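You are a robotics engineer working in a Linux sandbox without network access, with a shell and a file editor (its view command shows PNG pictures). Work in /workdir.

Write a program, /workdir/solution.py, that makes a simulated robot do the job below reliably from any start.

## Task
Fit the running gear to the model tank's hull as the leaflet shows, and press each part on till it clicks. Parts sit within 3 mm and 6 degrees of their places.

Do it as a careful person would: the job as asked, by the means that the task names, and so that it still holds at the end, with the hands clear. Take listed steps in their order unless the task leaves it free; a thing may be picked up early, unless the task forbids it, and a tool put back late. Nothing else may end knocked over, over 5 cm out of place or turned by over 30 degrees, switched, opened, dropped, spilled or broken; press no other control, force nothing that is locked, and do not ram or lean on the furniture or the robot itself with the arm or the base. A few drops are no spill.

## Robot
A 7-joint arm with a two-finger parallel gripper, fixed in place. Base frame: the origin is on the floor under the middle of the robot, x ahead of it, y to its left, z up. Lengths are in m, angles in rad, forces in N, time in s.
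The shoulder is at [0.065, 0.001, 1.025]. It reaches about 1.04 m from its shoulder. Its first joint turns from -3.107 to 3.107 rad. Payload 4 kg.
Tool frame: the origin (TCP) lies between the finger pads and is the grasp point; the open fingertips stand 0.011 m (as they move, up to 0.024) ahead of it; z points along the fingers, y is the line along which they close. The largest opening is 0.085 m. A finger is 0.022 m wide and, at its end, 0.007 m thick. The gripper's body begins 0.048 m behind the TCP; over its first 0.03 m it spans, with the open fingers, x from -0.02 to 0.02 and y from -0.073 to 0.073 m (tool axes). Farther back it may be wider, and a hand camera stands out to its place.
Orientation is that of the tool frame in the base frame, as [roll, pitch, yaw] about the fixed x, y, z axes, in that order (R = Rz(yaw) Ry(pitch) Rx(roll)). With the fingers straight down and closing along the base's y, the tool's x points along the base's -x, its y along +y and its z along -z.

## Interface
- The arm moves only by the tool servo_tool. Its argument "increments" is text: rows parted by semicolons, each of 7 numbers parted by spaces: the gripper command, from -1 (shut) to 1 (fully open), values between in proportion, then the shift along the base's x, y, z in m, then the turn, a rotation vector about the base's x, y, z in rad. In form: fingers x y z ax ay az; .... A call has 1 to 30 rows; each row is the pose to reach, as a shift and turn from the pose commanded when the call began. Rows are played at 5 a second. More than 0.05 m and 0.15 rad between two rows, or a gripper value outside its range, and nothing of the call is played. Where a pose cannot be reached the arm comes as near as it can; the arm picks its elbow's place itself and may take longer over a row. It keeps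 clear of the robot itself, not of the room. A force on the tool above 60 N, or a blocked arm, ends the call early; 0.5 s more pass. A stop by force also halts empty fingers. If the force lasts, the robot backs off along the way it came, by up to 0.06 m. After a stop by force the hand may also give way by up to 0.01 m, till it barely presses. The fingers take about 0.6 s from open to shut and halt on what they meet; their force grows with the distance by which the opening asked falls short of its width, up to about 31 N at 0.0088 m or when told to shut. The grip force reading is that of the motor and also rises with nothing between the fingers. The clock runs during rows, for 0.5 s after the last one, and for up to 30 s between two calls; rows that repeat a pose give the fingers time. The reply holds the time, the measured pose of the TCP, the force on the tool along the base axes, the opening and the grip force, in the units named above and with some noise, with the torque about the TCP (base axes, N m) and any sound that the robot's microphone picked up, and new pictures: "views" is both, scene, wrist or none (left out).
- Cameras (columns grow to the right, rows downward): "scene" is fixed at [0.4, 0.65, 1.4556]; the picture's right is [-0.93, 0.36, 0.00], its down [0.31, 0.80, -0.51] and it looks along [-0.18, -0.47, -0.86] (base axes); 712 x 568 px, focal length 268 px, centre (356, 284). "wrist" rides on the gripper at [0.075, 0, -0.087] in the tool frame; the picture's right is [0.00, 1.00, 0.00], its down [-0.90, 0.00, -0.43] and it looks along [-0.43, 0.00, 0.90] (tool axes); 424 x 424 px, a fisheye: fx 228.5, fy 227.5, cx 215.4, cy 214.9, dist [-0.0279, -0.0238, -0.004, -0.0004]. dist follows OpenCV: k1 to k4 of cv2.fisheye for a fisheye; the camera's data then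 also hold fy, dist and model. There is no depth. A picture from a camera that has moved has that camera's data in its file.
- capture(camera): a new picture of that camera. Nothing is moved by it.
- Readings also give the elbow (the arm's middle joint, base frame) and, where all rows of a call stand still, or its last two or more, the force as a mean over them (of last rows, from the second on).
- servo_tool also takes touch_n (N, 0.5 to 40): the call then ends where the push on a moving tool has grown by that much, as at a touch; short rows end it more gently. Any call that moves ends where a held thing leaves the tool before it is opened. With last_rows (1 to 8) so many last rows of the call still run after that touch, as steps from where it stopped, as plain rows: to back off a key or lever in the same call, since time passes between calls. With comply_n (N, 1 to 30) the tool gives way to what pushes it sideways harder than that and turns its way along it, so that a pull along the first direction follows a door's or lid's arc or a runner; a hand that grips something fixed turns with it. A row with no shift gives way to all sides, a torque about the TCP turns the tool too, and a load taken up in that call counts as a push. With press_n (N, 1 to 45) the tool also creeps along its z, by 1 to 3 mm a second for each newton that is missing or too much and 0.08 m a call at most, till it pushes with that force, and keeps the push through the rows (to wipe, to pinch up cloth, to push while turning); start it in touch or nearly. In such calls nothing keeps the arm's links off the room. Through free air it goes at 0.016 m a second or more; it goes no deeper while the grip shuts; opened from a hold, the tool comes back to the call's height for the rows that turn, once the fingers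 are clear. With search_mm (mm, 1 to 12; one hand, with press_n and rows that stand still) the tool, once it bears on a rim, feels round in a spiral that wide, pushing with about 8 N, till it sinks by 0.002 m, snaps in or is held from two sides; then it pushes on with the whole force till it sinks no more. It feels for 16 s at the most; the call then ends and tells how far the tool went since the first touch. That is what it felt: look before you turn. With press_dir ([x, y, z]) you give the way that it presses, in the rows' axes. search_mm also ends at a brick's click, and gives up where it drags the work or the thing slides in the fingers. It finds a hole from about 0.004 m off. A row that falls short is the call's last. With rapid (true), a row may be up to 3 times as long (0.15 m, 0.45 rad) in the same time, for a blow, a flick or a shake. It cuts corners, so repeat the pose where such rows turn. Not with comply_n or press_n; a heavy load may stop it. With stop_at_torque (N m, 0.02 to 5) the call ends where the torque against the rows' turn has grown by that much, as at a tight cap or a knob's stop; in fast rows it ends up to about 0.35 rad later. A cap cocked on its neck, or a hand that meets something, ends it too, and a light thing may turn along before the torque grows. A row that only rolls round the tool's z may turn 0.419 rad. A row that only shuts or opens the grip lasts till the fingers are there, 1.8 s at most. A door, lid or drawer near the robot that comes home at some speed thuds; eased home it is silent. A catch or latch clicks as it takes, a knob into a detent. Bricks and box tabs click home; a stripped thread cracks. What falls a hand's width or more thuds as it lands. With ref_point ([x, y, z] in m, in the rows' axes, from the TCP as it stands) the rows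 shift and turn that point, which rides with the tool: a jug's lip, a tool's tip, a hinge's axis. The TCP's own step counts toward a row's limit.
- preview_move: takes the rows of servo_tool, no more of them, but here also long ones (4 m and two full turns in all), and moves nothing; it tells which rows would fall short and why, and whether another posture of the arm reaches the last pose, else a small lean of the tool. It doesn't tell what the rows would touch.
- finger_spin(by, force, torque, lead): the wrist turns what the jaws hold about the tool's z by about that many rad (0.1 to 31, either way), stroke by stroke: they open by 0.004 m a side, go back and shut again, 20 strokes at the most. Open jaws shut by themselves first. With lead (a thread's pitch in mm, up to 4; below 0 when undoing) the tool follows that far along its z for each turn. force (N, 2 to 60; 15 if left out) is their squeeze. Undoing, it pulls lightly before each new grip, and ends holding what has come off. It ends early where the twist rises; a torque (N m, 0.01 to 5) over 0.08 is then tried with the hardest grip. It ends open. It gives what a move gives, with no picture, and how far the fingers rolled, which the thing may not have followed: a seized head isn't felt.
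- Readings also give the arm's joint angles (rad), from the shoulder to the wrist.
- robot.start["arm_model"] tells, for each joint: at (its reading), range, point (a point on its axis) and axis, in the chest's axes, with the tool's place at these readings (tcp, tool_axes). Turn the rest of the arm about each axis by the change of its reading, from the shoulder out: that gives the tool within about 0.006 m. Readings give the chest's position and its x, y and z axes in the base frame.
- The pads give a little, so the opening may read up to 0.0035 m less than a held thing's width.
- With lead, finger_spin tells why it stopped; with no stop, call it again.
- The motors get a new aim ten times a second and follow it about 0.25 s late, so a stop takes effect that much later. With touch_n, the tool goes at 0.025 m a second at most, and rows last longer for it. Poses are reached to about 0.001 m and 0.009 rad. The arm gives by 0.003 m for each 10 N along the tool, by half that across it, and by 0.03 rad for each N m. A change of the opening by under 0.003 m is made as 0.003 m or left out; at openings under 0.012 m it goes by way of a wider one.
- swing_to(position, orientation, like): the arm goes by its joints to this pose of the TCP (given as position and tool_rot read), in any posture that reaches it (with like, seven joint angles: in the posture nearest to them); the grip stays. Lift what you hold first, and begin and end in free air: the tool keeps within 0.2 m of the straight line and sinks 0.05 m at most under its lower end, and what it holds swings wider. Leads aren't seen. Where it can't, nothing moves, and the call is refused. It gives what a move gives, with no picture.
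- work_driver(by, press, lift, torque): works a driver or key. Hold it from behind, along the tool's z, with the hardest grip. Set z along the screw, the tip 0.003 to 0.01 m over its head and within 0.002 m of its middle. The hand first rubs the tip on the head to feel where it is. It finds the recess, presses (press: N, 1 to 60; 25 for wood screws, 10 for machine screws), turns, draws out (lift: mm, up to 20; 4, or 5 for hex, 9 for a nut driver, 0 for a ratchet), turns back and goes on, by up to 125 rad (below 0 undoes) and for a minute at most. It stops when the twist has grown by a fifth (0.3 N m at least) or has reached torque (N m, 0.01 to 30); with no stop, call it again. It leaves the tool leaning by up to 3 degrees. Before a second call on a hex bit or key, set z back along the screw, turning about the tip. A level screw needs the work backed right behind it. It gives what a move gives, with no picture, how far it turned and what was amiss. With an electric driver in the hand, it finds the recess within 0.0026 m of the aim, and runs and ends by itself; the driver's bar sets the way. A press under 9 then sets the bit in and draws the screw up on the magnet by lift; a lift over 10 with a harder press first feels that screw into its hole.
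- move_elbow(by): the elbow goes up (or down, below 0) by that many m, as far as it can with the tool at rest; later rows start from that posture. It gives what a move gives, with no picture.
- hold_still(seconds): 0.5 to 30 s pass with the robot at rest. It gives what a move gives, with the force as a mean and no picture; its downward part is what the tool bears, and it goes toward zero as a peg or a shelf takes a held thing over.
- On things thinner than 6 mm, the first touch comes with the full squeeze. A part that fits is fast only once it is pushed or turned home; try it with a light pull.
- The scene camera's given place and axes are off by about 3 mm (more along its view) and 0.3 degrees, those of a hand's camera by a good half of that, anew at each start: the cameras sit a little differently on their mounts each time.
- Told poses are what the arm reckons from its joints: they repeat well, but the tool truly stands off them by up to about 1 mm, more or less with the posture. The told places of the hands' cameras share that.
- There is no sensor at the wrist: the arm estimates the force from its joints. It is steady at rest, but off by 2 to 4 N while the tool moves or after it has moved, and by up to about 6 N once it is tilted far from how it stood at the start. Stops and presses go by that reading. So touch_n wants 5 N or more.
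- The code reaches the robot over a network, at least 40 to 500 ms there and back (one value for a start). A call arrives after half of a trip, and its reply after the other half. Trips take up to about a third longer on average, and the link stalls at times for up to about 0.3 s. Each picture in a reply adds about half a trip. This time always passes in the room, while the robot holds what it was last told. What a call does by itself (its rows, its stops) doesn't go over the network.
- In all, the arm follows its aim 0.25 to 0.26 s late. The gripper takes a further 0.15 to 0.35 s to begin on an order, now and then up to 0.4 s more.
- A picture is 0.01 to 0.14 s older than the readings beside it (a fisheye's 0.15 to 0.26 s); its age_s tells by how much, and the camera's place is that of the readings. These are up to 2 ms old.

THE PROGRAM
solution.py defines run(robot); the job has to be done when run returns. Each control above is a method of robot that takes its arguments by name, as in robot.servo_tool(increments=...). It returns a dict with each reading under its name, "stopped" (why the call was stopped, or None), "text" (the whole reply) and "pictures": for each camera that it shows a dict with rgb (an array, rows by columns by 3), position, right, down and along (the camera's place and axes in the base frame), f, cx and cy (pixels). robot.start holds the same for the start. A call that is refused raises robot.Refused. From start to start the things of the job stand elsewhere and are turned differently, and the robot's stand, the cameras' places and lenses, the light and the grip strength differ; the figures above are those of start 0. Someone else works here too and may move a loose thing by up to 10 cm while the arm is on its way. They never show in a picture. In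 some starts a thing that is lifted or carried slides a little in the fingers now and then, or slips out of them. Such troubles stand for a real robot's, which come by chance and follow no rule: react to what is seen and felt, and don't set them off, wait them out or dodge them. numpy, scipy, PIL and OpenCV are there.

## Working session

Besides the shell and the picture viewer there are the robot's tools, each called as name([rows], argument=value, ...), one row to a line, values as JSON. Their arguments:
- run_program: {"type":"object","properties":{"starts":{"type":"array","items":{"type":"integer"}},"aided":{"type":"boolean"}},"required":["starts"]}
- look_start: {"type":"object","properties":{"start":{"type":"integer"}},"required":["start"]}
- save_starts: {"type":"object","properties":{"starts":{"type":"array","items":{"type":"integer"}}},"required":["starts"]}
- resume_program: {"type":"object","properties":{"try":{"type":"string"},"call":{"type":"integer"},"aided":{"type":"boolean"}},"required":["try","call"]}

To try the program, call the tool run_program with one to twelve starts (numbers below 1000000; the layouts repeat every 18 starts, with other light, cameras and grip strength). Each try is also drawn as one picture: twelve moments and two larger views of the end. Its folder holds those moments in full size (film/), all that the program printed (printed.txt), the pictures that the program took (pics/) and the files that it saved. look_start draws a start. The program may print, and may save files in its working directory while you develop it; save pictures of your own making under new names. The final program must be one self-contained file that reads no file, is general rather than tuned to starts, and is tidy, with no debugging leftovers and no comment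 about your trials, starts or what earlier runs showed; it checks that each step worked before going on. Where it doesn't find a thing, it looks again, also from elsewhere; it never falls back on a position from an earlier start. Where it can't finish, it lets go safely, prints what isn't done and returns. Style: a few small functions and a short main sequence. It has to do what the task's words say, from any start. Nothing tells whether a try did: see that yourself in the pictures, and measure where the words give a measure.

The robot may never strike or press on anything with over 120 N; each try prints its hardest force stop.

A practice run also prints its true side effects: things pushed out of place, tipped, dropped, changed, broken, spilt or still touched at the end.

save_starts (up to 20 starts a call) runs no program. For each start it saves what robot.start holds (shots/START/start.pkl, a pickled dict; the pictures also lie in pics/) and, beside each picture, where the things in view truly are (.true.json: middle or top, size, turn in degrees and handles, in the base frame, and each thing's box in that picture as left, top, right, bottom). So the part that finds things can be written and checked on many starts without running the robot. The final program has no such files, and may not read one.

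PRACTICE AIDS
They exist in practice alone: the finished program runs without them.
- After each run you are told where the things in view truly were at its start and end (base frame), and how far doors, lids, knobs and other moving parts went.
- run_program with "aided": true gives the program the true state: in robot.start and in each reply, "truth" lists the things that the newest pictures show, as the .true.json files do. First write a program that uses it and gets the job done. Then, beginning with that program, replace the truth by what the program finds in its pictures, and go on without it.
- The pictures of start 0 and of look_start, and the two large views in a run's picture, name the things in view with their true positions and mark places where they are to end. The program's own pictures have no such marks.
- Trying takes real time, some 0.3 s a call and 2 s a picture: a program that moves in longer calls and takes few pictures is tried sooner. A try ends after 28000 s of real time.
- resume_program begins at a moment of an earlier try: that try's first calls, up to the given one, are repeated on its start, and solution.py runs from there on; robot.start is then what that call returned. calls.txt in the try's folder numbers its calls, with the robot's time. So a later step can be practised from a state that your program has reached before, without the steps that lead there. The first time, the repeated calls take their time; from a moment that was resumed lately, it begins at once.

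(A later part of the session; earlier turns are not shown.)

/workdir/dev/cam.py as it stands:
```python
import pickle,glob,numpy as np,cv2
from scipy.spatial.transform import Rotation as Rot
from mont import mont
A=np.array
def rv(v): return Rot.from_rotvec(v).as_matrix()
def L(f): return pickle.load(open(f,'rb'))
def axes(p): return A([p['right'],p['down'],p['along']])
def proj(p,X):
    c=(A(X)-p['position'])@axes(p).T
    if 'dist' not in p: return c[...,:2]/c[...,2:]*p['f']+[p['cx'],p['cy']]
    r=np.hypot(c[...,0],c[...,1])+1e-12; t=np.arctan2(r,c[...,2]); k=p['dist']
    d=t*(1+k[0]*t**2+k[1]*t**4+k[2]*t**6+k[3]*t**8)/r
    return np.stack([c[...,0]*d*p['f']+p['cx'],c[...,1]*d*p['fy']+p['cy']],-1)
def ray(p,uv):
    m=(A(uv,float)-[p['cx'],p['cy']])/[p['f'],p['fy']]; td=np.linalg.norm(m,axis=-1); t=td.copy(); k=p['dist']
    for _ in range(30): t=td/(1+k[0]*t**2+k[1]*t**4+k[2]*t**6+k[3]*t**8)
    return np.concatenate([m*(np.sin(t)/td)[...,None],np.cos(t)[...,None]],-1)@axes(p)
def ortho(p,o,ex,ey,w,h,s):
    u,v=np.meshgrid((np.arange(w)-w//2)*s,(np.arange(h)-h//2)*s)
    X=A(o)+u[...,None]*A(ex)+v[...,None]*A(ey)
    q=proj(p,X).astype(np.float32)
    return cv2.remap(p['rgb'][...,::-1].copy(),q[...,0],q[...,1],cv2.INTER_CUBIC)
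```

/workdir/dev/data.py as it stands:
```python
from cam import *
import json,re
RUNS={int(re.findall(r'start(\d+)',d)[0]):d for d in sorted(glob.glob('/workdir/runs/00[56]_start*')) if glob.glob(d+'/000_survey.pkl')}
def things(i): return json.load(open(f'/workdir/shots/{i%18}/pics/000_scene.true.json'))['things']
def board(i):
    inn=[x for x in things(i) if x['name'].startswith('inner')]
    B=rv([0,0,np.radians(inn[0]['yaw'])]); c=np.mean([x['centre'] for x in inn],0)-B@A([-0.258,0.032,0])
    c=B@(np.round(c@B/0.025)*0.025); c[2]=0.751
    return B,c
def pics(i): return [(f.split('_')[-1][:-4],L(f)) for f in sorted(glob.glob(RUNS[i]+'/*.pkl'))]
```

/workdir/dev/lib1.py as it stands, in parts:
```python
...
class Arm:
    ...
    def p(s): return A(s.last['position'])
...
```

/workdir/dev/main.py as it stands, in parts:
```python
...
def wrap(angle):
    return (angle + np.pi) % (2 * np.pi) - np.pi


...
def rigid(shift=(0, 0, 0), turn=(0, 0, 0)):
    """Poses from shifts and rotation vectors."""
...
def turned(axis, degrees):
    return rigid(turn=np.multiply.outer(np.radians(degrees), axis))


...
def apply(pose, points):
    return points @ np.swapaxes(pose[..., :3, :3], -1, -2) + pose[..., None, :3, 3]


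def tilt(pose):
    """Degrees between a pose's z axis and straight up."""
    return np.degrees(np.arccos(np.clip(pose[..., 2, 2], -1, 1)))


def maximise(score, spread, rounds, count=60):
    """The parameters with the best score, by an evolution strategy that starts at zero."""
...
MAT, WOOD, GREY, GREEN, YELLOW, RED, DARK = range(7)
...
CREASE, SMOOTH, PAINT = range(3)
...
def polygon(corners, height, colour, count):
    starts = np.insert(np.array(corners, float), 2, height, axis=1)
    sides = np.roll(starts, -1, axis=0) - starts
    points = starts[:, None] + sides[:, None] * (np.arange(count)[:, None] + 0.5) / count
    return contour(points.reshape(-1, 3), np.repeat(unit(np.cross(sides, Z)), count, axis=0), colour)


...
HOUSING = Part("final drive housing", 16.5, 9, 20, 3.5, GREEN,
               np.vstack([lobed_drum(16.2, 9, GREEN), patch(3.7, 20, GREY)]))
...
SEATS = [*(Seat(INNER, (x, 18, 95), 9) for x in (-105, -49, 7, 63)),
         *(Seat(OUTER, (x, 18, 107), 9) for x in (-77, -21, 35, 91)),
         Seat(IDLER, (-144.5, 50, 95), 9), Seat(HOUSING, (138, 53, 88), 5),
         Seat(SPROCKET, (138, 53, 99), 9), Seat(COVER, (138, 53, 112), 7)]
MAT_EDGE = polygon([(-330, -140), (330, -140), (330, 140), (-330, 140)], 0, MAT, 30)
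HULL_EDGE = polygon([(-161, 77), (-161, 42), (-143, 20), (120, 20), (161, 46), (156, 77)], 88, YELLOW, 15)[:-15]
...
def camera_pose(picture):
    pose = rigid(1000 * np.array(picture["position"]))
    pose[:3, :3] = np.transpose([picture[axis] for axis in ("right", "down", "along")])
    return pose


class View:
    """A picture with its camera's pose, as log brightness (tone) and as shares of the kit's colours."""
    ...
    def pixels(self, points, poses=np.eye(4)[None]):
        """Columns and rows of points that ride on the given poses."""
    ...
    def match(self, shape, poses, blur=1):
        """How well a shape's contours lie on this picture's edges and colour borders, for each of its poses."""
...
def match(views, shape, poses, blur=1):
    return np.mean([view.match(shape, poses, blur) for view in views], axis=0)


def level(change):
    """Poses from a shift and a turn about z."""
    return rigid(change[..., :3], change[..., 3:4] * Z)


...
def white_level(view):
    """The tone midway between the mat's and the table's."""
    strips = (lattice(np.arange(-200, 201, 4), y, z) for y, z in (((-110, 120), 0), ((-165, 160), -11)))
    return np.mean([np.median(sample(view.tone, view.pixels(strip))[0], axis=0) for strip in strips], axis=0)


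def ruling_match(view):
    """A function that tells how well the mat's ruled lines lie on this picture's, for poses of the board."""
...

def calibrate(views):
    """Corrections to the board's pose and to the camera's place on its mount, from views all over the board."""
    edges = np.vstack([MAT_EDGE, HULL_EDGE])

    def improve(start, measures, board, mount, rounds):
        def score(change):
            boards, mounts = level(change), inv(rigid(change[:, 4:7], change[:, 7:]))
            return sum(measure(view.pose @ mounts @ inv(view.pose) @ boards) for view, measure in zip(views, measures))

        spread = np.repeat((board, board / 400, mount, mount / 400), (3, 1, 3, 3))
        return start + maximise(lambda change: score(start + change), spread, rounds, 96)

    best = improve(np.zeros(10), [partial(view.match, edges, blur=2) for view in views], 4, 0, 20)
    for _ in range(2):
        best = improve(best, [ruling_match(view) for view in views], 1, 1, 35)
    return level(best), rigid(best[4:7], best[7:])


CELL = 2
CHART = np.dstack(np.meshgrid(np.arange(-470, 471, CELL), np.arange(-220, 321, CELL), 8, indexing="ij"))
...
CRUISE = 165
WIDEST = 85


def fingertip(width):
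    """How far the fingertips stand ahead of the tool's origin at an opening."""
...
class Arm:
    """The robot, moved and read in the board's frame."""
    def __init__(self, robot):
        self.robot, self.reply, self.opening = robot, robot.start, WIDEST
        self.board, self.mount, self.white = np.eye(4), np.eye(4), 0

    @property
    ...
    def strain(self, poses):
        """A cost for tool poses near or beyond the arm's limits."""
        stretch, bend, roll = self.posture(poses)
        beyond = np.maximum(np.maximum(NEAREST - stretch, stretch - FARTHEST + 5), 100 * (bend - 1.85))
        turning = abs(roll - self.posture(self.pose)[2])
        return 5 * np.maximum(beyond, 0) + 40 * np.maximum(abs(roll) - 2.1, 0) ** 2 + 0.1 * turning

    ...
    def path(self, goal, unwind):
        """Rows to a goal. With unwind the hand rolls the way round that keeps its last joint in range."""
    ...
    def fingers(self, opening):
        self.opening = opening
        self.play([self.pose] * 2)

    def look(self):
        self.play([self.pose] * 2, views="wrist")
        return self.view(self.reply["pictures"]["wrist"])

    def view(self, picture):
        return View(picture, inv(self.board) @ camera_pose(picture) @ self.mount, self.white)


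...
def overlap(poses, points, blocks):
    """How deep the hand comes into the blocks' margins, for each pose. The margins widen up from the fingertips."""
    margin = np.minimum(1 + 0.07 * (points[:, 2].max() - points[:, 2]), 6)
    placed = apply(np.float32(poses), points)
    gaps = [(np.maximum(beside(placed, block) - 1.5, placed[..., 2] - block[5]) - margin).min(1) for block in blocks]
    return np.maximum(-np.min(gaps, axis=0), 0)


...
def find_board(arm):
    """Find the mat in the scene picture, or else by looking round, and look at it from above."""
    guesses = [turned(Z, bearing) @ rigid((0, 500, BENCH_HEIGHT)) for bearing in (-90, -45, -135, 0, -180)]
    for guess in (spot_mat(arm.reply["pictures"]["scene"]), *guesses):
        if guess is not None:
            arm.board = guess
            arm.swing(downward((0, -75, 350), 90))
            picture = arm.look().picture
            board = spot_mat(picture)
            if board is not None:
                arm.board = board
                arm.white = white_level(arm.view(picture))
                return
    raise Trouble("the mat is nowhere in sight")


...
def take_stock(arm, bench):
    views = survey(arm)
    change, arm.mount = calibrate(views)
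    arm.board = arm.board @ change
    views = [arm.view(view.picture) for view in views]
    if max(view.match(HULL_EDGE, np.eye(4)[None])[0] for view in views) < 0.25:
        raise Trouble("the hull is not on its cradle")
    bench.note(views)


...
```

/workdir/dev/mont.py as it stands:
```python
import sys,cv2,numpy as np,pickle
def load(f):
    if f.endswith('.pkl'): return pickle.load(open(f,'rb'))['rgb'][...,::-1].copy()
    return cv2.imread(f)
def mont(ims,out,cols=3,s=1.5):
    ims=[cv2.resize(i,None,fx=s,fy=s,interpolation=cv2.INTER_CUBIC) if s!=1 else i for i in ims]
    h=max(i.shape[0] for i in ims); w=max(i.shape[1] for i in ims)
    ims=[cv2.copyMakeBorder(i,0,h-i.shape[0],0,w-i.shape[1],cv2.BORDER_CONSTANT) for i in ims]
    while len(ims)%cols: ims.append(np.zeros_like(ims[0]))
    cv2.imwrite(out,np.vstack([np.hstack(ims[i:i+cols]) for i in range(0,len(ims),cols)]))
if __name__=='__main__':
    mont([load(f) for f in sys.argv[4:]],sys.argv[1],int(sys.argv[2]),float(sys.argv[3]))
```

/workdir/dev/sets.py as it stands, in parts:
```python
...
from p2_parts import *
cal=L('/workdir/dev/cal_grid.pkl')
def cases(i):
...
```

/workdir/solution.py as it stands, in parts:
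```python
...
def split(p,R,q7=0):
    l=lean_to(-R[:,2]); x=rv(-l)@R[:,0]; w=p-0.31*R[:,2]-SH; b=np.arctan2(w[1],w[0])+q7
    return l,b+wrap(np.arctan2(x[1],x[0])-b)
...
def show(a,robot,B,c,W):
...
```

```bash
cd /workdir && python - <<'E'
s=open('dev/main.py').read()
a=s.index('def calibrate'); b=s.index('CELL = 2')
s=s[:a]+'''def calibrate(views, mount):
    """The board's offset and the camera's true pose on the tool, from views of the board and the open fingers."""
    edges = np.vstack([MAT_EDGE, HULL_EDGE])

    def outline(view, boards, _):
        return view.match(edges, boards, blur=2)

    def detail(view, boards, tools):
        return 60 * rulings[view](boards) + sum(0.2 * view.match(PAD_EDGE, tools @ pad) for pad in PADS)

    def score(measure, start, step):
        change = start + step
        mounts = inv(rigid(change[:, 4:7], change[:, 7:]))
        return sum(measure(view, view.pose @ mounts @ inv(view.pose) @ level(change), view.pose @ mounts @ inv(mount))
                   for view in views)

    best, rulings = np.zeros(10), {view: ruling_match(view) for view in views}
    for measure, board, camera in ((outline, 4, 0), (detail, 1.5, 1.5), (detail, 1, 1), (detail, 0.5, 0.5)):
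        spread = np.repeat((board, board / 400, camera, camera / 400), (3, 1, 3, 3))
        best = best + maximise(partial(score, measure, best), spread, 25, 96)
    return level(best), mount @ rigid(best[4:7], best[7:])


'''+s[b:]
s=s.replace('''WIDEST = 85
''','''WIDEST = 85
PAD_EDGE = polygon([(-11, -16), (9, -16), (9, 9.3), (-11, 9.3)], -42.65, DARK, 12)[24:]
PADS = turned(X, 90), np.diag([1, -1, 1, 1]) @ turned(X, 90)
''')
s=s.replace('''        self.board, self.mount, self.white = np.eye(4), np.eye(4), 0
''','''        self.board, self.white = np.eye(4), 0
        self.mount = inv(self.pose) @ camera_pose(self.reply["pictures"]["wrist"])
''')
s=s.replace('''        return self.view(self.reply["pictures"]["wrist"])

    def view(self, picture):
        return View(picture, inv(self.board) @ camera_pose(picture) @ self.mount, self.white)
''','''        return View(self.reply["pictures"]["wrist"], self.pose @ self.mount, self.white)
''')
s=s.replace('white_level(arm.view(picture))','white_level(View(picture, arm.pose @ arm.mount))')
s=s.replace('''    change, arm.mount = calibrate(views)
    arm.board = arm.board @ change
    views = [arm.view(view.picture) for view in views]
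''','''    offset, mount = calibrate(views, arm.mount)
    for view in views:
        view.pose = inv(offset) @ view.pose @ inv(arm.mount) @ mount
    arm.board, arm.mount = arm.board @ offset, mount
''')
open('dev/main.py','w').write(s)
E
cat > /tmp/c.py <<'E'
import sys;sys.path.insert(0,'dev')
from data import *
from main import *
import time
from multiprocessing import Pool
cv2.setNumThreads(1)
cal=L('dev/cal_grid.pkl')
def tool(p):
    t=rigid(p['tcp']*1000); t[:3,:3]=p['R']; return t
def job(i):
    b,m,wh,T=cal[i]; rng=np.random.default_rng(i); T0=T@level(rng.normal(size=4)*(3,3,4,.008))
    P=[p for t,p in pics(i) if t=='survey']; m0=inv(tool(P[5]))@camera_pose(P[5]); P=[P[k] for k in (0,1,2,4,7,8,10,11)]
    V=[View(p,inv(T0)@tool(p)@m0,wh) for p in P]; t=time.time()
    c,mm=calibrate(V,m0); e=inv(T)@T0@c; t=time.time()-t
    V=[View(p,inv(T0@c)@tool(p)@mm,wh) for p in P]
    off=np.mean([camera_pose(p)[:3,3]-(tool(p)@[75,0,-87,1])[:3] for p in P],0)@T[:3,:3]
    return '%d %s %s %s %.1fs hull %.2f rul %.4f'%(i,e[:3,3].round(1),mm[:3,3].round(1),off.round(1),t,max(v.match(HULL_EDGE,np.eye(4)[None])[0] for v in V),np.mean([ruling_match(v)(np.eye(4)[None]) for v in V]))
for s in Pool(2).map(job,RUNS): print(s)
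E
OMP_NUM_THREADS=1 python /tmp/c.py
```

```text
11 [ 0.   0.1 -0.2] [ 73.9   1.9 -88.5] [-0.8  0.1  1. ] 5.3s hull 0.51 rul 0.0149
14 [ 0.4 -0.  -0.4] [ 71.6   2.1 -85.9] [ 0.7 -0.2  1. ] 5.3s hull 0.52 rul 0.0143
7 [-0.5  0.1 -0.6] [ 75.4   0.3 -88.4] [0.6 0.6 1.1] 5.7s hull 0.58 rul 0.0207
1 [ 0.4 -0.   0. ] [ 73.2  -1.8 -89.8] [0.8 0.4 1.1] 5.2s hull 0.49 rul 0.0195
10 [ 0.1  0.2 -0.4] [ 73.1   0.1 -86.8] [ 0.8 -0.3  1. ] 5.4s hull 0.52 rul 0.0166
12 [-0.2 -0.2 -0.5] [ 75.6   0.9 -91.6] [0.6 0.2 0.9] 5.6s hull 0.48 rul 0.0109
13 [ 0.2 -0.1 -0. ] [ 73.4   1.4 -89.8] [-0.8  0.1  1.1] 5.3s hull 0.47 rul 0.0178
15 [ 0.4 -0.2 -0.5] [ 74.7   1.  -89.3] [-0.1  0.9  1.1] 5.5s hull 0.51 rul 0.0130
16 [ 0.1  0.1 -0. ] [ 75.3   0.3 -90.1] [-0.6 -0.5  1. ] 5.6s hull 0.53 rul 0.0156
2 [ 0.9 -0.   0.2] [ 72.4  -1.2 -87.2] [ 0.5 -0.4  0.9] 5.7s hull 0.50 rul 0.0144
3 [ 0.7  0.5 -0.9] [ 75.5   0.4 -90. ] [ 0.8 -0.2  1. ] 5.7s hull 0.57 rul 0.0157
4 [ 0.3 -0.  -0.2] [ 74.8  -0.2 -88.5] [-0.2  0.7  1.1] 5.2s hull 0.55 rul 0.0213
5 [-0.2  0.8 -0.3] [ 74.4   0.2 -89.9] [ 0.6 -0.7  1. ] 5.0s hull 0.53 rul 0.0177
9 [ 0.1 -0.1  0.4] [ 73.1  -1.  -87.7] [ 0.6 -0.3  0.9] 5.0s hull 0.49 rul 0.0160
```

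```bash
cd /workdir
cat > dev/rec.py <<'E'


# ---- dev recorder
import pickle as _pk, time as _tm, traceback as _tb
np.set_printoptions(suppress=True, precision=1, linewidth=200)
_S = {'n': 0, 'arm': None, 'truth': None, 'where': []}
def _log(*a):
    with open('log.txt', 'a') as f: print(*a, file=f)
def _ps(P): return '%s t%.0f>%.0f h%.0f' % (P[:3, 3], min(tilt(P), 180 - tilt(P)), np.degrees(np.arctan2(*(P[1::-1, 2] * np.sign(P[2, 2])))), np.degrees(np.arctan2(P[1, 0], P[0, 0])))
def _true(name, P, frame=np.eye(4)):
    a = _S['arm']; T = [t for t in _S['truth'] or [] if t['name'] == name]
    if not T: return ''
    c = apply(inv(a.board), np.array([t['centre'] for t in T]) * 1000); k = norm(c - P[:3, 3], axis=1).argmin()
    return 'TRUE %s t%s yaw%.0f' % (apply(inv(frame), c)[k], T[k]['tilt'], np.degrees(wrap(np.radians(T[k]['yaw']) - np.arctan2(a.board[1, 0], a.board[0, 0]))))
_call = Arm.call
def _rcall(self, control, **k):
    _S['arm'] = self; _call(self, control, **k); _S['n'] += 1; r = self.reply
    _log('   #%d %.0fs %s %s w%.1f f%s %s' % (_S['n'], r['clock'], control[:5], _ps(self.pose), self.width, np.array(r['ft_force']), ' '.join(x for x in k if x != 'increments')), r['stopped'] or '', r.get('heard') or '', r.get('the tool went since the first touch') or '', 'q', np.array(r['joint angles'])[[2, 5, 6]])
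    if r.get('pictures'):
        _S['truth'] = r.get('truth')
        _pk.dump(dict(pic=r['pictures']['wrist'], pose=self.pose, board=self.board, mount=self.mount, white=self.white, truth=r.get('truth'), width=self.width, where=list(_S['where'])), open('%04d.pkl' % _S['n'], 'wb'))
Arm.call = _rcall
def _trace(name, show):
    f = globals().get(name)
    def g(*a, **k):
        t = _tm.process_time(); _S['where'].append(name + ''.join(':' + (x.part if isinstance(x, Seat) else x).name.split()[0] for x in a if isinstance(x, (Part, Seat))))
        try: r = f(*a, **k)
        except Trouble as e: _log(name, 'TROUBLE', e); raise
        finally: _S['where'].pop()
        if show: _log(name, '(%.1f)' % (_tm.process_time() - t), show(r, *a))
        return r
    if f: globals()[name] = g
def _mid(p, P): return P @ rigid((-5.3 * (p is HOUSING), 0, p.height / 2))
_trace('recognise', lambda r, p, v, x: '%s %s s%.2f %s' % (p.name, _ps(_mid(p, r)), match(v, p.shape, r[None])[0], _true(p.name, r)))
_trace('shows', lambda r, v, p, P: '%s %s s%.2f' % (r, _ps(_mid(p, P)), match(v, p.shape, P[None])[0]))
_trace('choose', lambda r, a, P, c, pts, b: None if r is None else '%s cost %.1f strain %.1f overlap %.1f' % (_ps(P[r]), c[r], a.strain(P[r]), overlap(P[r][None], pts, b)[0]))
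_trace('pick', lambda r, a, b, p: 'hold %s' % ('' if r is None else _ps(r)))
_trace('take_stock', lambda r, a, b: '%s mount %s' % (_ps(a.board), a.mount[:3, 3]))
for _n in ('press_on', 'lay_down', 'fit', 'find_board'): _trace(_n, lambda r, *a: r)
for _n in ('survey', 'inspect'): _trace(_n, None)
_run = run
def run(robot):
    try: _run(robot)
    except Exception: _log(_tb.format_exc()); print(_tb.format_exc()[-600:])
    print('clock', _S['arm'].reply['clock'], 'calls', _S['n'])
E
echo 'cd /workdir; cat dev/main.py dev/rec.py > solution.py; python -c "import solution"' > dev/mk.sh; sh dev/mk.sh
```

```text
(no output)
```

run_program(starts=[0,8,17], aided=true)

```text
start 0: the program ran to its end; ended at 645 s after 320 calls; force stops 0; side effects: none; picture: runs/007_start0/film.png
truly, at the start (base frame, m): inner road wheel middle [0.299, 0.61, 0.763], turned -45.0 degrees; outer road wheel middle [0.634, 0.33, 0.759], turned 175.0 degrees; inner road wheel middle [0.251, 0.67, 0.763], turned -45.0 degrees; outer road wheel middle [0.537, 0.141, 0.759], turned -120.0 degrees; inner road wheel middle [0.243, 0.554, 0.763], turned -45.0 degrees; outer road wheel middle [0.472, 0.207, 0.759], turned 176.0 degrees; inner road wheel middle [0.194, 0.613, 0.763], turned -45.0 degrees; outer road wheel middle [0.711, 0.276, 0.759], turned -121.0 degrees; idler wheel middle [0.144, 0.544, 0.757], turned 110.0 degrees; final drive housing middle [0.56, 0.215, 0.764], turned 138.0 degrees; drive sprocket middle [0.341, 0.402, 0.761], turned 42.0 degrees; sprocket hub cover middle [0.317, 0.339, 0.757], turned 113.0 degrees
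truly, at the end (base frame, m): inner road wheel middle [0.384, 0.453, 0.852], turned -45.0 degrees; outer road wheel middle [0.404, 0.433, 0.868], turned 132.0 degrees; inner road wheel middle [0.344, 0.492, 0.852], turned -56.0 degrees; outer road wheel middle [0.444, 0.394, 0.868], turned -70.0 degrees; inner road wheel middle [0.424, 0.414, 0.852], turned -57.0 degrees; outer road wheel middle [0.484, 0.355, 0.868], turned -167.0 degrees; inner road wheel middle [0.464, 0.374, 0.852], turned -50.0 degrees; outer road wheel middle [0.364, 0.472, 0.868], turned -116.0 degrees; idler wheel middle [0.338, 0.542, 0.856], turned 67.0 degrees; final drive housing middle [0.539, 0.351, 0.849], turned -45.0 degrees; drive sprocket middle [0.542, 0.348, 0.86], turned -45.0 degrees; sprocket hub cover middle [0.542, 0.348, 0.87], turned 114.0 degrees; tank hull middle [0.438, 0.439, 0.809], turned -44.0 degrees; tank project board middle [0.407, 0.407, 0.752], turned -45.0 degrees; tank leaflet middle [0.679, 0.567, 0.873], turned -53.0 degrees
outer road wheel: it has moved
clock 645.0 calls 320

start 8: the program ran to its end; ended at 782 s after 366 calls; force stops 0; side effects: none; picture: runs/007_start8/film.png
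truly, at the start (base frame, m): inner road wheel middle [0.493, 0.22, 0.763], turned -90.0 degrees; outer road wheel middle [0.493, -0.22, 0.766], turned -90.0 degrees; inner road wheel middle [0.501, 0.296, 0.763], turned -90.0 degrees; outer road wheel middle [0.552, -0.301, 0.759], turned -155.0 degrees; inner road wheel middle [0.413, 0.22, 0.763], turned -90.0 degrees; outer road wheel middle [0.323, -0.104, 0.759], turned 117.0 degrees; inner road wheel middle [0.421, 0.296, 0.763], turned -90.0 degrees; outer road wheel middle [0.397, -0.28, 0.763], turned -109.0 degrees; idler wheel middle [0.296, 0.138, 0.757], turned -151.0 degrees; final drive housing middle [0.315, 0.057, 0.761], turned 89.0 degrees; drive sprocket middle [0.291, -0.173, 0.761], turned 103.0 degrees; sprocket hub cover middle [0.327, -0.273, 0.757], turned -146.0 degrees; tank hull middle [0.471, 0.0, 0.809], turned -90.0 degrees; tank project board middle [0.425, 0.0, 0.752], turned -90.0 degrees
truly, at the end (base frame, m): inner road wheel middle [0.442, 0.049, 0.852], turned -93.0 degrees; outer road wheel middle [0.442, 0.021, 0.868], turned -85.0 degrees; inner road wheel middle [0.443, 0.105, 0.852], turned -98.0 degrees; outer road wheel middle [0.443, 0.077, 0.868], turned -147.0 degrees; inner road wheel middle [0.442, -0.007, 0.852], turned -98.0 degrees; outer road wheel middle [0.442, -0.035, 0.868], turned 120.0 degrees; inner road wheel middle [0.442, -0.063, 0.852], turned -104.0 degrees; outer road wheel middle [0.441, -0.091, 0.868], turned -124.0 degrees; idler wheel middle [0.475, 0.144, 0.856], turned -159.0 degrees; final drive housing middle [0.477, -0.133, 0.849], turned -91.0 degrees; drive sprocket middle [0.477, -0.138, 0.86], turned 112.0 degrees; sprocket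 hub cover middle [0.477, -0.138, 0.87], turned -133.0 degrees; tank hull middle [0.47, 0.0, 0.809], turned -90.0 degrees; tank project board middle [0.425, 0.0, 0.752], turned -90.0 degrees; tank leaflet middle [0.774, -0.117, 0.873], turned -69.0 degrees
truly, parts that move: brown carton left bottom flap turns from 90 (shut) to 0 (open) degrees: 0 at the start, 0 to 0 on the way, 0 at the end; brown carton left wall turns from 90 (shut) to 0 (open) degrees: 2 at the start, 2 to 2 on the way, 2 at the end; brown carton left top flap turns from 90 (shut) to 0 (open) degrees: 0 at the start, 0 to 0 on the way, 0 at the end; brown carton front bottom flap turns from 90 (shut) to 0 (open) degrees: 0 at the start, 0 to 0 on the way, 0 at the end
clock 781.6 calls 366

start 17: the program ran to its end; ended at 844 s after 368 calls; force stops 0; side effects: none; picture: runs/007_start17/film.png
truly, at the start (base frame, m): inner road wheel middle [0.228, 0.54, 0.763], turned -45.0 degrees; outer road wheel middle [0.58, 0.286, 0.759], turned 14.0 degrees; inner road wheel middle [0.18, 0.599, 0.763], turned -45.0 degrees; outer road wheel middle [0.587, 0.109, 0.756], turned 134.0 degrees; inner road wheel middle [0.172, 0.483, 0.763], turned -45.0 degrees; outer road wheel middle [0.286, 0.21, 0.759], turned -45.0 degrees; inner road wheel middle [0.124, 0.542, 0.763], turned -45.0 degrees; outer road wheel middle [0.415, 0.148, 0.759], turned 67.0 degrees; idler wheel middle [0.18, 0.409, 0.757], turned -56.0 degrees; final drive housing middle [0.25, 0.278, 0.761], turned -35.0 degrees; drive sprocket middle [0.491, 0.064, 0.761], turned 133.0 degrees; sprocket hub cover middle [0.105, 0.386, 0.757], turned 67.0 degrees; tank hull middle [0.368, 0.368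, 0.809], turned -45.0 degrees; tank project board middle [0.336, 0.336, 0.752], turned -45.0 degrees
truly, at the end (base frame, m): inner road wheel middle [0.313, 0.382, 0.852], turned -31.0 degrees; outer road wheel middle [0.294, 0.402, 0.868], turned 22.0 degrees; inner road wheel middle [0.274, 0.422, 0.852], turned -56.0 degrees; outer road wheel middle [0.412, 0.283, 0.868], turned 150.0 degrees; inner road wheel middle [0.353, 0.342, 0.852], turned -99.0 degrees; outer road wheel middle [0.333, 0.362, 0.868], turned -22.0 degrees; inner road wheel middle [0.392, 0.302, 0.852], turned -55.0 degrees; outer road wheel middle [0.372, 0.322, 0.868], turned 91.0 degrees; idler wheel middle [0.269, 0.472, 0.856], turned -57.0 degrees; final drive housing middle [0.467, 0.278, 0.849], turned -45.0 degrees; drive sprocket middle [0.47, 0.274, 0.86], turned 121.0 degrees; sprocket hub cover middle [0.47, 0.274, 0.87], turned 26.0 degrees; tank hull middle [0.368, 0.367, 0.809], turned -45.0 degrees; tank project board middle [0.336, 0.336, 0.752], turned -45.0 degrees; tank leaflet middle [0.549, 0.601, 0.873], turned -39.0 degrees
truly, parts that move: brown carton left wall turns from 90 (shut) to 0 (open) degrees: 2 at the start, 2 to 2 on the way, 2 at the end; brown carton left top flap turns from 90 (shut) to 0 (open) degrees: 0 at the start, 0 to 0 on the way, 0 at the end; brown carton left bottom flap turns from 90 (shut) to 0 (open) degrees: 0 at the start, 0 to 0 on the way, 0 at the end
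clock 843.9 calls 368
```

View /workdir/runs/007_start0/film.png

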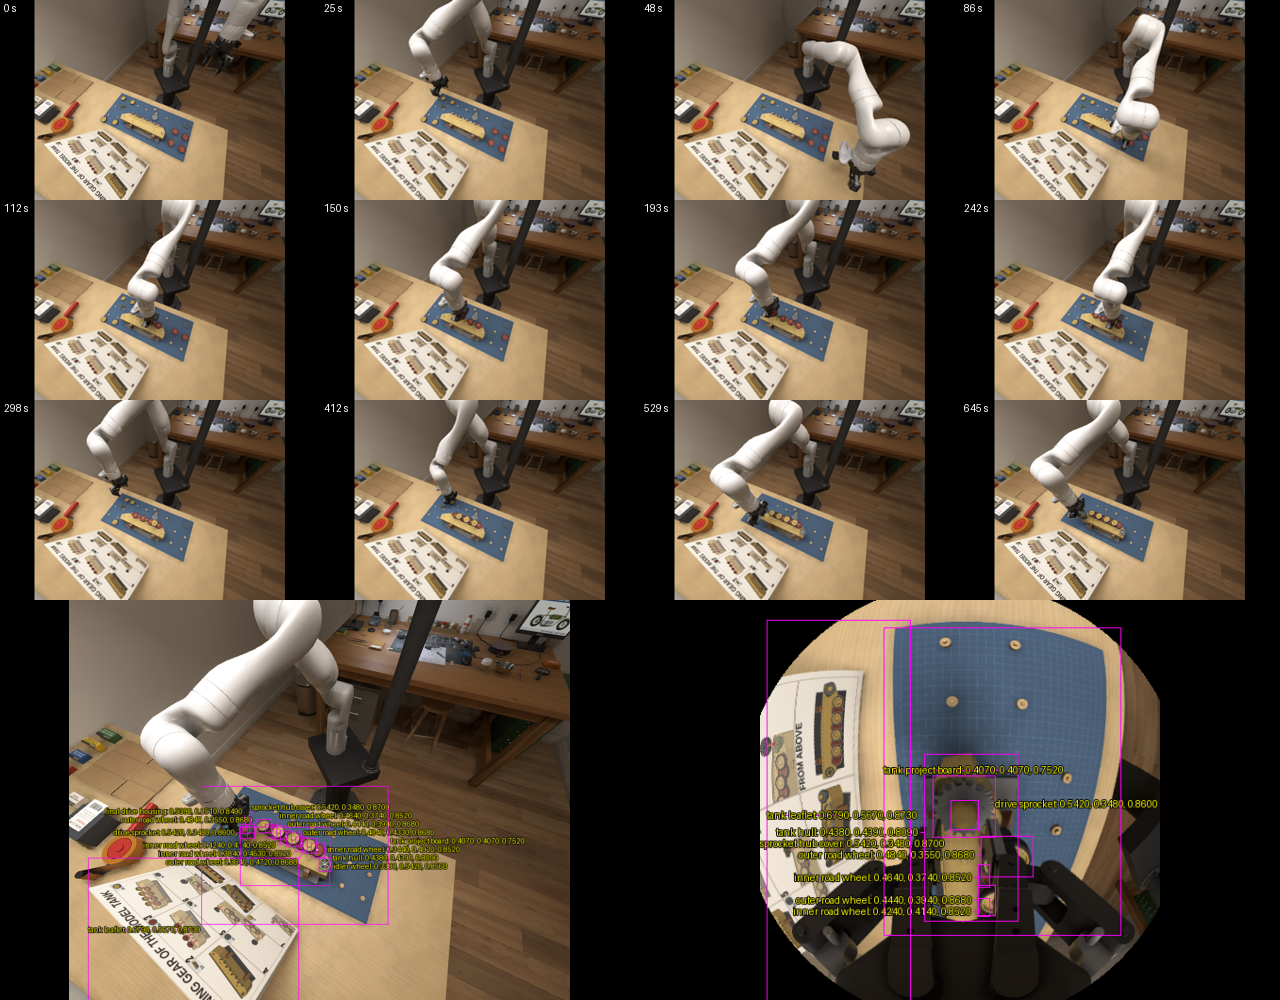

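```bash
cd /workdir; cp dev/main.py dev/main_v1.py; sed -n 18,52p runs/007_start0/log.txt | cut -c1-230; grep -h -B1 press_n runs/007_start0/log.txt | grep -v '^--' | tail -16 | cut -c1-260; grep -h -E "TROUBLE|press_on.*False|lay_down" runs/007*/log.txt
```

```text
   #17 35s servo [-319.6  -89.2  165.3] t0>-28 h0 w85.3 f[-1.2 -0.1 -0.5]     q [ 0.4  1.2 -2.1]
   #18 36s servo [-320.2  -90.6  164.9] t0>-38 h0 w85.3 f[-1.3 -0.7 -0.6] views    q [ 0.4  1.2 -2.1]
take_stock (6.0) [406.6 406.1 750.6] t0>0 h-45 mount [ 74.5   0.1 -92.6]
   #19 43s servo [-320.5  -88.4  165.4] t0>-50 h0 w85.3 f[-1.8  0.1 -0.2]     q [ 0.4  1.2 -2.1]
   #20 44s servo [-260.8   75.1  163.9] t0>100 h-0 w85.3 f[-1.6  1.2 -2.3]     q [ 0.4  1.6 -1.9]
   #21 45s servo [-260.7   75.5  164.5] t0>122 h-0 w85.3 f[-1.2  1.3 -2.1] views    q [ 0.4  1.6 -1.9]
   #22 47s servo [-420.5  134.7  164.9] t23>-56 h2 w85.3 f[-1.2 -0.2 -2.5]     q [ 0.4  1.2 -2.1]
   #23 48s servo [-421.   134.7  165. ] t23>-56 h2 w85.3 f[-1.9  0.6 -2.7] views    q [ 0.4  1.1 -2.1]
   #24 50s servo [-420.8  -23.   165.2] t1>-46 h-0 w85.3 f[-1.1  1.7  0. ]     q [ 0.4  1.5 -2.2]
   #25 51s servo [-420.9  -23.2  164.8] t1>-37 h-0 w85.3 f[-0.9  1.6 -0.4] views    q [ 0.4  1.6 -2.2]
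recognise (1.4) inner road wheel [-296.3   76.    12.7] t2>105 h-73 s0.62 TRUE [-296.6   76.6   12.4] t0 yaw-0
shows (0.0) True [-296.3   76.    12.7] t2>105 h-73 s0.62
choose (0.0) [-296.4   76.6   31.7] t2>105 h7 cost 0.0 strain 0.0 overlap 0.0
   #26 54s servo [-297.9   77.1  165.3] t2>-39 h8 w55.1 f[-2.2 -0.1 -1.8]     q [ 0.4  1.6 -1.9]
   #27 59s servo [-295.    76.7   55. ] t1>106 h7 w55.1 f[-1.1  0.5 -0.1] touch_n    q [ 0.3  1.4 -1.9]
   #28 60s servo [-295.1   76.8   55.5] t1>106 h7 w55.1 f[-1.2  0.5 -0.1] views    q [ 0.3  1.4 -1.9]
shows (0.0) True [-296.6   76.1   12.6] t1>66 h-69 s0.62
   #29 62s servo [-297.9   76.8   33.3] t1>72 h11 w55.1 f[0.5 1.7 0.7] touch_n    q [ 0.3  1.4 -1.8]
   #30 64s servo [-296.9   76.8   31.9] t1>77 h11 w44.0 f[1.  2.  0.1]     q [ 0.3  1.4 -1.8]
   #31 65s servo [-296.6   76.5   56.4] t1>77 h11 w44.0 f[-1.5  1.3 -2.9]     q [ 0.3  1.4 -1.8]
pick (1.9) hold [ 0.2  0.  24.8] t0>164 h80
choose (0.0) [-105.3   18.   119.8] t0>-164 h-0 cost 0.0 strain 0.0 overlap 0.0
   #32 66s servo [-296.7   76.6  165.4] t2>-44 h11 w44.0 f[-1.2  1.1 -0.7]     q [ 0.3  1.6 -1.8]
   #33 68s servo [-105.1   17.5  165.3] t0>-110 h0 w44.0 f[-0.2  1.9 -1.5]     q [ 0.4  1.2 -1.6]
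   #34 69s servo [-105.5   18.7  140. ] t1>158 h0 w44.0 f[-1.   1.3 -0.6]     q [ 0.4  1.2 -1.6]
   #35 70s servo [-105.7   18.9  140.5] t1>170 h0 w44.0 f[-0.9  1.2 -0.3] views    q [ 0.4  1.2 -1.6]
   #36 71s servo [-105.    17.8  132.2] t0>-132 h-1 w44.0 f[0.  1.6 0. ] touch_n    q [ 0.4  1.1 -1.6]
   #37 81s servo [-105.9   19.1  119.8] t2>97 h-1 w44.0 f[-0.6  1.1  0.8] press_n search_mm press_dir stopped in row 10: it sank and bears again, or is held from two sides; the commanded pose is now the measured one snap [0.0005, 
press_on (0.1) True
   #38 82s servo [-106.2   19.6  119.6] t2>97 h-1 w51.6 f[-0.3  1.2 -0.3]     q [ 0.4  1.2 -1.6]
   #39 83s servo [-106.2   19.   144.7] t2>98 h-1 w51.6 f[-1.1 -0.3  1.4]     q [ 0.4  1.2 -1.6]
fit (2.1) None
   #40 84s servo [-106.5   19.7  164.8] t2>98 h-1 w51.6 f[-1.6  0.6  0.4]     q [ 0.4  1.3 -1.7]
   #41 85s servo [-183.1   68.2  165.4] t0>159 h0 w85.3 f[0.4 0.8 0.1]     q [ 0.4  1.4 -1.8]
   #42 86s servo [-182.6   67.6  165.3] t0>90 h0 w85.3 f[0.4 1.  0.1] views    q [ 0.4  1.4 -1.8]
   #167 337s servo [-21.2  17.9 143.4] t0>119 h-0 w43.5 f[-0.4  0.8 -0.3] touch_n    q [ 0.3  1.1 -1.6]
   #168 345s servo [-21.6  18.2 133.4] t1>-109 h-1 w43.5 f[-1.6  0.7  0. ] press_n search_mm press_dir stopped in row 10: it sank and bears again, or is held from two sides; the commanded pose is now the measured one snap [-0.0004, -0.0001, -0.0016] q [ 0.3  1
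   #188 378s servo [ 34.7  18.3 143. ] t1>90 h-0 w44.0 f[-1.8  0.6 -0.1] touch_n    q [ 0.3  1.1 -1.4]
   #189 386s servo [ 34.4  18.1 133.4] t1>-137 h-0 w43.5 f[ 0.2  1.1 -2.2] press_n search_mm press_dir stopped in row 10: it sank and bears again, or is held from two sides; the commanded pose is now the measured one snap [-0.0006, -0.0001, -0.0013] q [ 0.3  1
   #209 419s servo [ 91.2  18.3 144.7] t0>61 h0 w43.5 f[-1.4  1.6 -0.8] touch_n    q [ 0.3  1.1 -1.3]
   #210 422s servo [ 90.2  18.4 133.7] t0>12 h0 w43.5 f[-2.1  0.6  1.3] press_n search_mm press_dir stopped in row 10: it sank and bears again, or is held from two sides; the commanded pose is now the measured one snap [-0.0003, 0.0003, -0.0064] q [ 0.3  1.1 -
   #230 454s servo [-144.6   49.6  133.3] t0>127 h-0 w36.7 f[-1.3  1.1  0.3] touch_n    q [ 0.2  1.2 -1.8]
   #231 472s servo [-145.5   48.8  126.8] t1>-130 h-1 w36.7 f[2.6 3.4 5.1] press_n search_mm press_dir   [-0.0015, -0.0007, -0.0001] q [ 0.2  1.2 -1.8]
   #254 513s servo [-144.8   50.   132.5] t1>-165 h0 w36.7 f[-0.8  0.2  0.6] touch_n    q [ 0.2  1.2 -1.8]
   #255 519s servo [-145.4   47.5  111.4] t0>176 h1 w36.5 f[-0.6  2.1 -0.2] press_n search_mm press_dir stopped in row 10: it sank and bears again, or is held from two sides; the commanded pose is now the measured one snap [-0.0017, -0.001, -0.0211] q [ 0.2  1
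   #275 556s servo [138.   53.2 123.4] t1>135 h170 w32.7 f[-0.3  1.4 -0.2] touch_n    q [-0.5  1.2  1.3]
   #276 566s servo [136.7  54.8 116.4] t1>-150 h170 w32.7 f[-1.1  2.3 -0.3] press_n search_mm press_dir stopped in row 10: it sank and bears again, or is held from two sides; the commanded pose is now the measured one snap [-0.0002, 0.0005, -0.0004] q [-0.5  1
   #296 601s servo [133.2  52.6 136.5] t12>179 h-0 w44.3 f[-0.9  1.3 -0.2] touch_n    q [ 0.3  1.1 -1.4]
   #297 604s servo [132.6  54.7 125. ] t13>178 h-0 w44.3 f[-1.3  1.3  1.7] press_n search_mm press_dir stopped in row 10: it sank and bears again, or is held from two sides; the commanded pose is now the measured one snap [0.0003, 0.0008, -0.0078] q [ 0.3  1.1
   #317 639s servo [138.6  53.3 147.7] t0>36 h-0 w19.7 f[-1.6  2.5 -0.1] touch_n    q [ 0.2  1.2 -1.3]
   #318 642s servo [137.3  54.5 139.2] t1>-71 h0 w19.7 f[-1.9  0.9 -0.3] press_n search_mm press_dir stopped in row 10: it sank and bears again, or is held from two sides; the commanded pose is now the measured one snap [-0.0006, 0.0009, -0.0049] q [ 0.2  1.2 
pick TROUBLE it has moved
press_on (0.1) False
lay_down (0.1) None
press_on (0.1) False
lay_down (0.1) None
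press_on (0.1) False
lay_down (0.1) None
press_on (0.1) False
lay_down (0.1) None
press_on (0.1) False
lay_down (0.1) None
press_on (0.1) False
lay_down (0.1) None
press_on (0.1) False
lay_down (0.1) None
press_on (0.1) False
lay_down (0.1) None
press_on (0.1) False
lay_down (0.1) None
```

```bash
cd /workdir && cat > dev/rl.py <<'E'
import sys,glob,pickle,re
sys.path.insert(0,'/workdir/dev')
from main import *
from mont import mont
A=np.array
np.set_printoptions(suppress=True,precision=1,linewidth=200)
PARTS={s.part.name.split()[0]:s.part for s in SEATS}
def recs(d):
    for f in sorted(glob.glob(d+'/[0-9]*.pkl')):
        r=pickle.load(open(f,'rb')); r['n']=int(f[-8:-4]); yield r
def rec(d,n): return pickle.load(open('%s/%04d.pkl'%(d,n),'rb'))
def view(r): return View(r['pic'],r['pose']@r['mount'],r['white'])
def true(r,name,near):
    T=[t for t in r['truth'] or [] if t['name']==name]
    if not T: return None
    c=apply(inv(r['board']),A([t['centre'] for t in T])*1000); k=norm(c-near,axis=1).argmin()
    return c[k],T[k]['tilt'],np.degrees(wrap(np.radians(T[k]['yaw'])-np.arctan2(r['board'][1,0],r['board'][0,0])))
def crop(v,at,over=(),half=34,size=280,text='',gamma=.7):
    c=v.pixels(A([at])); cx,cy=float(c[0][0,0]),float(c[1][0,0])
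    s=size/(2*half*v.picture['f']/norm(v.pose[:3,3]-at)); W=np.array([[s,0,size/2-s*cx],[0,s,size/2-s*cy]])
    im=cv2.warpAffine(v.picture['rgb'][...,::-1].copy(),W,(size,size),flags=cv2.INTER_CUBIC); im=(255*(im/255)**gamma).astype(np.uint8)
    for (shape,pose),col in zip(over,((0,255,0),(255,0,255),(0,0,255))):
        ray=(inv(pose)@v.pose)[:3,3]-shape[:,:3]; a,b=(ray*shape[:,6:9]).sum(1)>0,(ray*shape[:,9:12]).sum(1)>0
        u=v.pixels(shape[np.where(shape[:,13]==SMOOTH,a!=b,a|b),:3],pose[None])
        for x,y in zip(u[0][0],u[1][0]):
            q=W@[x,y,1]; cv2.circle(im,(int(q[0]*4),int(q[1]*4)),3,col,-1,cv2.LINE_AA,2)
    cv2.putText(im,text,(3,14),0,0.45,(255,255,255),1,cv2.LINE_AA)
    return im
E
cat > /tmp/p.py <<'E'
from rl import *
for d in sorted(glob.glob(sys.argv[1])):
    log=open(d+'/log.txt').read().split('\n'); print(d)
    for r in recs(d):
        if r['where'] and r['where'][-1].startswith('press_on'):
            p=PARTS[r['where'][-1].split(':')[1]]; t=true(r,p.name,r['pose'][:3,3]); h=true(r,'tank hull',0)
            k=[j for j,l in enumerate(log) if l.startswith('   #%d '%r['n'])][0]
            hold=[l for l in log[:k] if l.startswith('pick (')][-1].split('hold')[1]
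            f=lambda l:re.search(r'(\d+)s servo (\[.*?\] t\d+)',l).groups()
            a,b=f(log[k+1]),f(log[k+2])
            print(r['n'],p.name[:5],hold.split('>')[0],'true',t and (apply(inv(r['pose']),t[0][None])[0]+Z*p.height/2),t and t[1],'|',a[1],b[1],int(b[0])-int(a[0]),'snap' in log[k+2],h and h[0])
E
PYTHONPATH=dev python /tmp/p.py 'runs/007*'
```

```text
Traceback (most recent call last):
  File "/tmp/p.py", line 1, in <module>
    from rl import *
  File "/workdir/dev/rl.py", line 3, in <module>
    from main import *
  File "/workdir/dev/main.py", line 10, in <module>
    import cv2
ModuleNotFoundError: No module named 'cv2'
```

```bash
cd /workdir && printf '#!/bin/sh\nOMP_NUM_THREADS=1 PYTHONPATH=/workdir/dev:$PYTHONPATH exec python "$@"\n' > dev/py && chmod +x dev/py && dev/py /tmp/p.py 'runs/007*'
```

```text
runs/007_start0
35 inner  [ 0.2  0.  24.8] t0 true [ 0.5 -0.5 24.6] 2 | [-105.    17.8  132.2] t0 [-105.9   19.1  119.8] t2 10 True [-0.3 46.1 58.4]
56 inner  [ 0.4  0.  24.1] t0 true [ 0.8 -0.6 24. ] 2 | [-49.3  17.5 131. ] t1 [-50.2  18.2 116.8] t1 11 True [-0.3 46.1 58.4]
77 inner  [-0.1  0.  25.1] t0 true [ 0.  -0.3 23.9] 2 | [  6.4  18.1 130.8] t1 [  7.1  17.8 119.3] t2 8 True [-0.3 46.1 58.4]
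98 inner  [-0.2  0.  24.5] t0 true [ 0.4  0.5 24.2] 2 | [ 63.5  17.3 132.1] t0 [ 62.   18.1 119.4] t1 10 True [-0.3 46.1 58.4]
119 outer  [-0.1  0.  24.9] t0 true [-0.6  0.2 23.9] 0 | [-77.3  18.2 143.7] t0 [-77.   18.7 133.4] t1 10 True [-0.3 46.1 58.4]
166 outer  [ 0.4  0.  25.3] t0 true [ 0.2 -0.4 24.2] 0 | [-21.2  17.9 143.4] t0 [-21.6  18.2 133.4] t1 8 True [-0.3 46.1 58.4]
187 outer  [ 0.   0.  25.1] t0 true [ 0.1 -0.2 24.3] 0 | [ 34.7  18.3 143. ] t1 [ 34.4  18.1 133.4] t1 8 True [-0.3 46.1 58.4]
208 outer  [ 0.1  0.  25.5] t0 true [ 0.9 -0.2 25.1] 1 | [ 91.2  18.3 144.7] t0 [ 90.2  18.4 133.7] t0 3 True [-0.3 46.1 58.4]
229 idler  [ 0.  0. 26.] t0 true [ 0.2 -0.  26.5] 2 | [-144.6   49.6  133.3] t0 [-145.5   48.8  126.8] t1 18 False [-0.3 46.1 58.4]
253 idler  [-0.2  0.  25.1] t1 true [ 0.2  0.3 24.8] 2 | [-144.8   50.   132.5] t1 [-145.4   47.5  111.4] t0 6 True [-1.  45.4 58.4]
274 final  [ 0.  0. 28.] t0 true [ 4.8 -0.3 27.4] 1 | [138.   53.2 123.4] t1 [136.7  54.8 116.4] t1 10 True [-1.  45.4 58.4]
295 drive  [-1.1  0.  26.3] t12 true [ 1.6 -0.1 27.2] 2 | [133.2  52.6 136.5] t12 [132.6  54.7 125. ] t13 3 True [-1.  45.4 58.4]
316 sproc  [-0.5  0.  26.4] t0 true [ 0.5 -0.5 25.7] 1 | [138.6  53.3 147.7] t0 [137.3  54.5 139.2] t1 3 True [-1.  45.4 58.4]
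runs/007_start17
35 inner  [ 0.2  0.  24.3] t0 true [ 1.2  0.  24.4] 1 | [-105.3   19.   130.7] t0 [-106.1   18.7  119.1] t2 10 True [-0.2 45.6 58.3]
56 inner  [-0.1  0.  24.5] t0 true [ 0.8  0.1 24.5] 1 | [-49.   18.1 130.9] t0 [-49.   18.3 120.4] t1 18 False [-0.2 45.6 58.3]
81 inner  [ 0.1  0.  24.8] t1 true [ 0.3  0.3 24.9] 1 | [-49.1  18.  131.4] t0 [-48.7  17.4 120. ] t1 5 True [ 0.5 46.4 58.3]
102 inner  [ 0.   0.  25.5] t0 true [ 0.6 -0.1 24.9] 0 | [  6.4  18.1 132.5] t0 [  6.8  17.9 120.2] t1 8 True [ 0.5 46.4 58.3]
123 inner  [ 0.1  0.  24.9] t0 true [ 1.  -0.3 25.2] 1 | [ 62.7  18.1 131.9] t1 [ 62.5  17.7 119.8] t1 9 True [ 0.5 46.4 58.3]
144 outer  [-0.  0. 25.] t0 true [ 0.2  0.7 24.6] 3 | [-76.9  17.9 143.5] t0 [-76.5  17.2 132.2] t1 9 True [ 0.5 46.4 58.3]
165 outer  [ 0.   0.  24.6] t0 true [ 0.4  0.3 23.9] 1 | [-20.3  18.3 143.3] t0 [-21.2  17.7 133.1] t1 8 True [ 0.5 46.4 58.3]
186 outer  [-0.9  0.  25.1] t0 true [-0.5  0.3 25.1] 0 | [ 36.5  18.  143.1] t0 [ 35.9  18.1 133.6] t0 3 True [ 0.5 46.4 58.3]
207 outer  [ 0.8  0.  25.9] t0 true [ 0.1  0.3 24.9] 4 | [ 89.6  17.5 145.5] t0 [ 90.8  18.1 134.4] t2 10 True [ 0.5 46.4 58.3]
228 idler  [-0.4  0.  25.5] t0 true [ 0.4  0.2 26.1] 3 | [-144.3   49.6  132.3] t0 [-143.9   49.6  124.4] t1 4 True [ 0.5 46.4 58.3]
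249 final  [-1.1  0.  27.9] t0 true [-5.8  1.4 27.7] 1 | [139.2  53.1 123.6] t0 [138.6  54.6 117.2] t1 17 False [ 0.5 46.4 58.3]
273 final  [ 0.2  0.  27.6] t0 true [-4.4  1.  27.5] 1 | [137.3  52.6 123.9] t1 [137.9  54.6 116.2] t1 11 True [-0.2 45.6 58.3]
294 drive  [ 0.2  0.  24. ] t0 true [ 0.4  0.3 23.9] 2 | [137.6  52.5 134.8] t0 [136.5  53.4 126.2] t1 18 False [ 0.5 46.4 58.3]
319 drive  [ 0.3  0.  24.9] t0 true [ 0.6  0.2 25.4] 3 | [137.5  52.7 135.2] t0 [136.4  51.8 127.3] t1 17 False [ 0.5 44.9 58.3]
343 drive  [-0.   0.  24.5] t0 true [ 0.1  0.2 24.9] 2 | [138.1  52.8 135.7] t0 [137.9  51.1 123.9] t2 9 True [ 0.5 44.9 58.3]
364 sproc  [ 0.1  0.  26.6] t0 true [-0.   0.1 26.3] 1 | [138.5  52.7 148.3] t0 [138.1  51.8 136.5] t0 6 True [ 0.5 44.9 58.3]
runs/007_start8
35 inner  [ 0.2  0.  23.9] t0 true [ 0.2 -0.5 23.5] 1 | [-105.6   18.8  130.4] t0 [-106.2   17.9  118.1] t1 8 True [ 0.2 46.9 58.7]
56 inner  [-0.3  0.  24.2] t0 true [ 0.2 -0.9 23.6] 1 | [-48.3  18.6 131.5] t0 [-49.7  18.1 110.3] t1 11 True [ 0.2 46.9 58.7]
77 inner  [-0.4  0.  24.2] t0 true [ 1.1 -0.7 24. ] 1 | [  7.2  18.4 130.8] t0 [  6.2  18.4 110.5] t1 4 True [ 0.2 46.9 58.7]
98 inner  [-0.5  0.  24.5] t0 true [ 0.6 -0.3 23.6] 1 | [ 63.9  18.3 131.1] t1 [ 62.5  18.2 110.4] t0 9 True [ 0.2 46.9 58.7]
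119 outer  [ 0.4  0.  25.2] t0 true [-0.  -0.4 24.3] 0 | [-77.8  17.5 143.6] t0 [-77.8  18.1 134.7] t0 17 False [ 0.2 46.9 58.7]
143 outer  [ 0.6  0.  24.9] t0 true [ 0.7 -0.3 24.1] 1 | [-77.8  18.2 144.3] t0 [-78.3  17.9 110.5] t0 11 True [ 0.2 46.9 58.7]
164 outer  [ 0.4  0.  24.9] t0 true [ 0.6 -1.  24.2] 2 | [-21.   18.2 144. ] t0 [-22.   18.3 110.4] t1 7 True [ 0.2 46.9 58.7]
185 outer  [ 0.2  0.  25.4] t0 true [ 1.  -0.3 24.8] 1 | [ 34.7  18.2 143.6] t0 [ 33.5  18.1 132.1] t0 4 True [ 0.2 46.9 58.7]
206 outer  [ 0.1  0.  25. ] t0 true [ 1.6 -0.4 22.4] 2 | [ 91.1  17.8 143.7] t0 [ 89.3  18.3 110.5] t2 13 True [ 0.2 46.9 58.7]
227 idler  [-0.5  0.  25.5] t0 true [-0.2 -1.  24.4] 3 | [-144.4   50.   132.2] t0 [-144.8   50.1  123. ] t1 9 True [ 0.2 46.9 58.7]
248 final  [-0.7  0.  27.9] t0 true [ 5.2  0.2 26.6] 1 | [137.3  52.9 124.2] t0 [137.2  54.4 116.5] t0 10 False [ 0.2 46.9 58.7]
272 final  [ 0.5  0.  27.1] t0 true [ 5.6 -0.2 27. ] 1 | [138.4  52.8 123.5] t0 [138.3  52.8 116.5] t0 18 False [ 0.2 46.9 58.7]
296 final  [ 0.2  0.  27.2] t0 true [ 5.7 -0.5 26.9] 0 | [138.4  52.5 122.7] t1 [138.6  51.2 116.7] t2 9 False [ 0.2 45.9 58.7]
320 final  [-0.9  0.  27.6] t1 true [ 3.9 -0.8 26.9] 1 | [136.5  53.5 123.5] t0 [137.4  51.8 115.8] t2 9 True [ 0.2 45.9 58.7]
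341 drive  [ 0.1  0.  23.8] t0 true [ 1.2  0.1 23.4] 3 | [138.4  52.8 134.9] t0 [140.1  52.3 115.2] t1 11 True [ 0.2 45.9 58.7]
362 sproc  [-0.1  0.  26.5] t0 true [-0.2 -0.  26. ] 1 | [138.2  52.1 147.9] t1 [138.8  51.4 136.8] t2 9 True [ 0.2 45.9 58.7]
```

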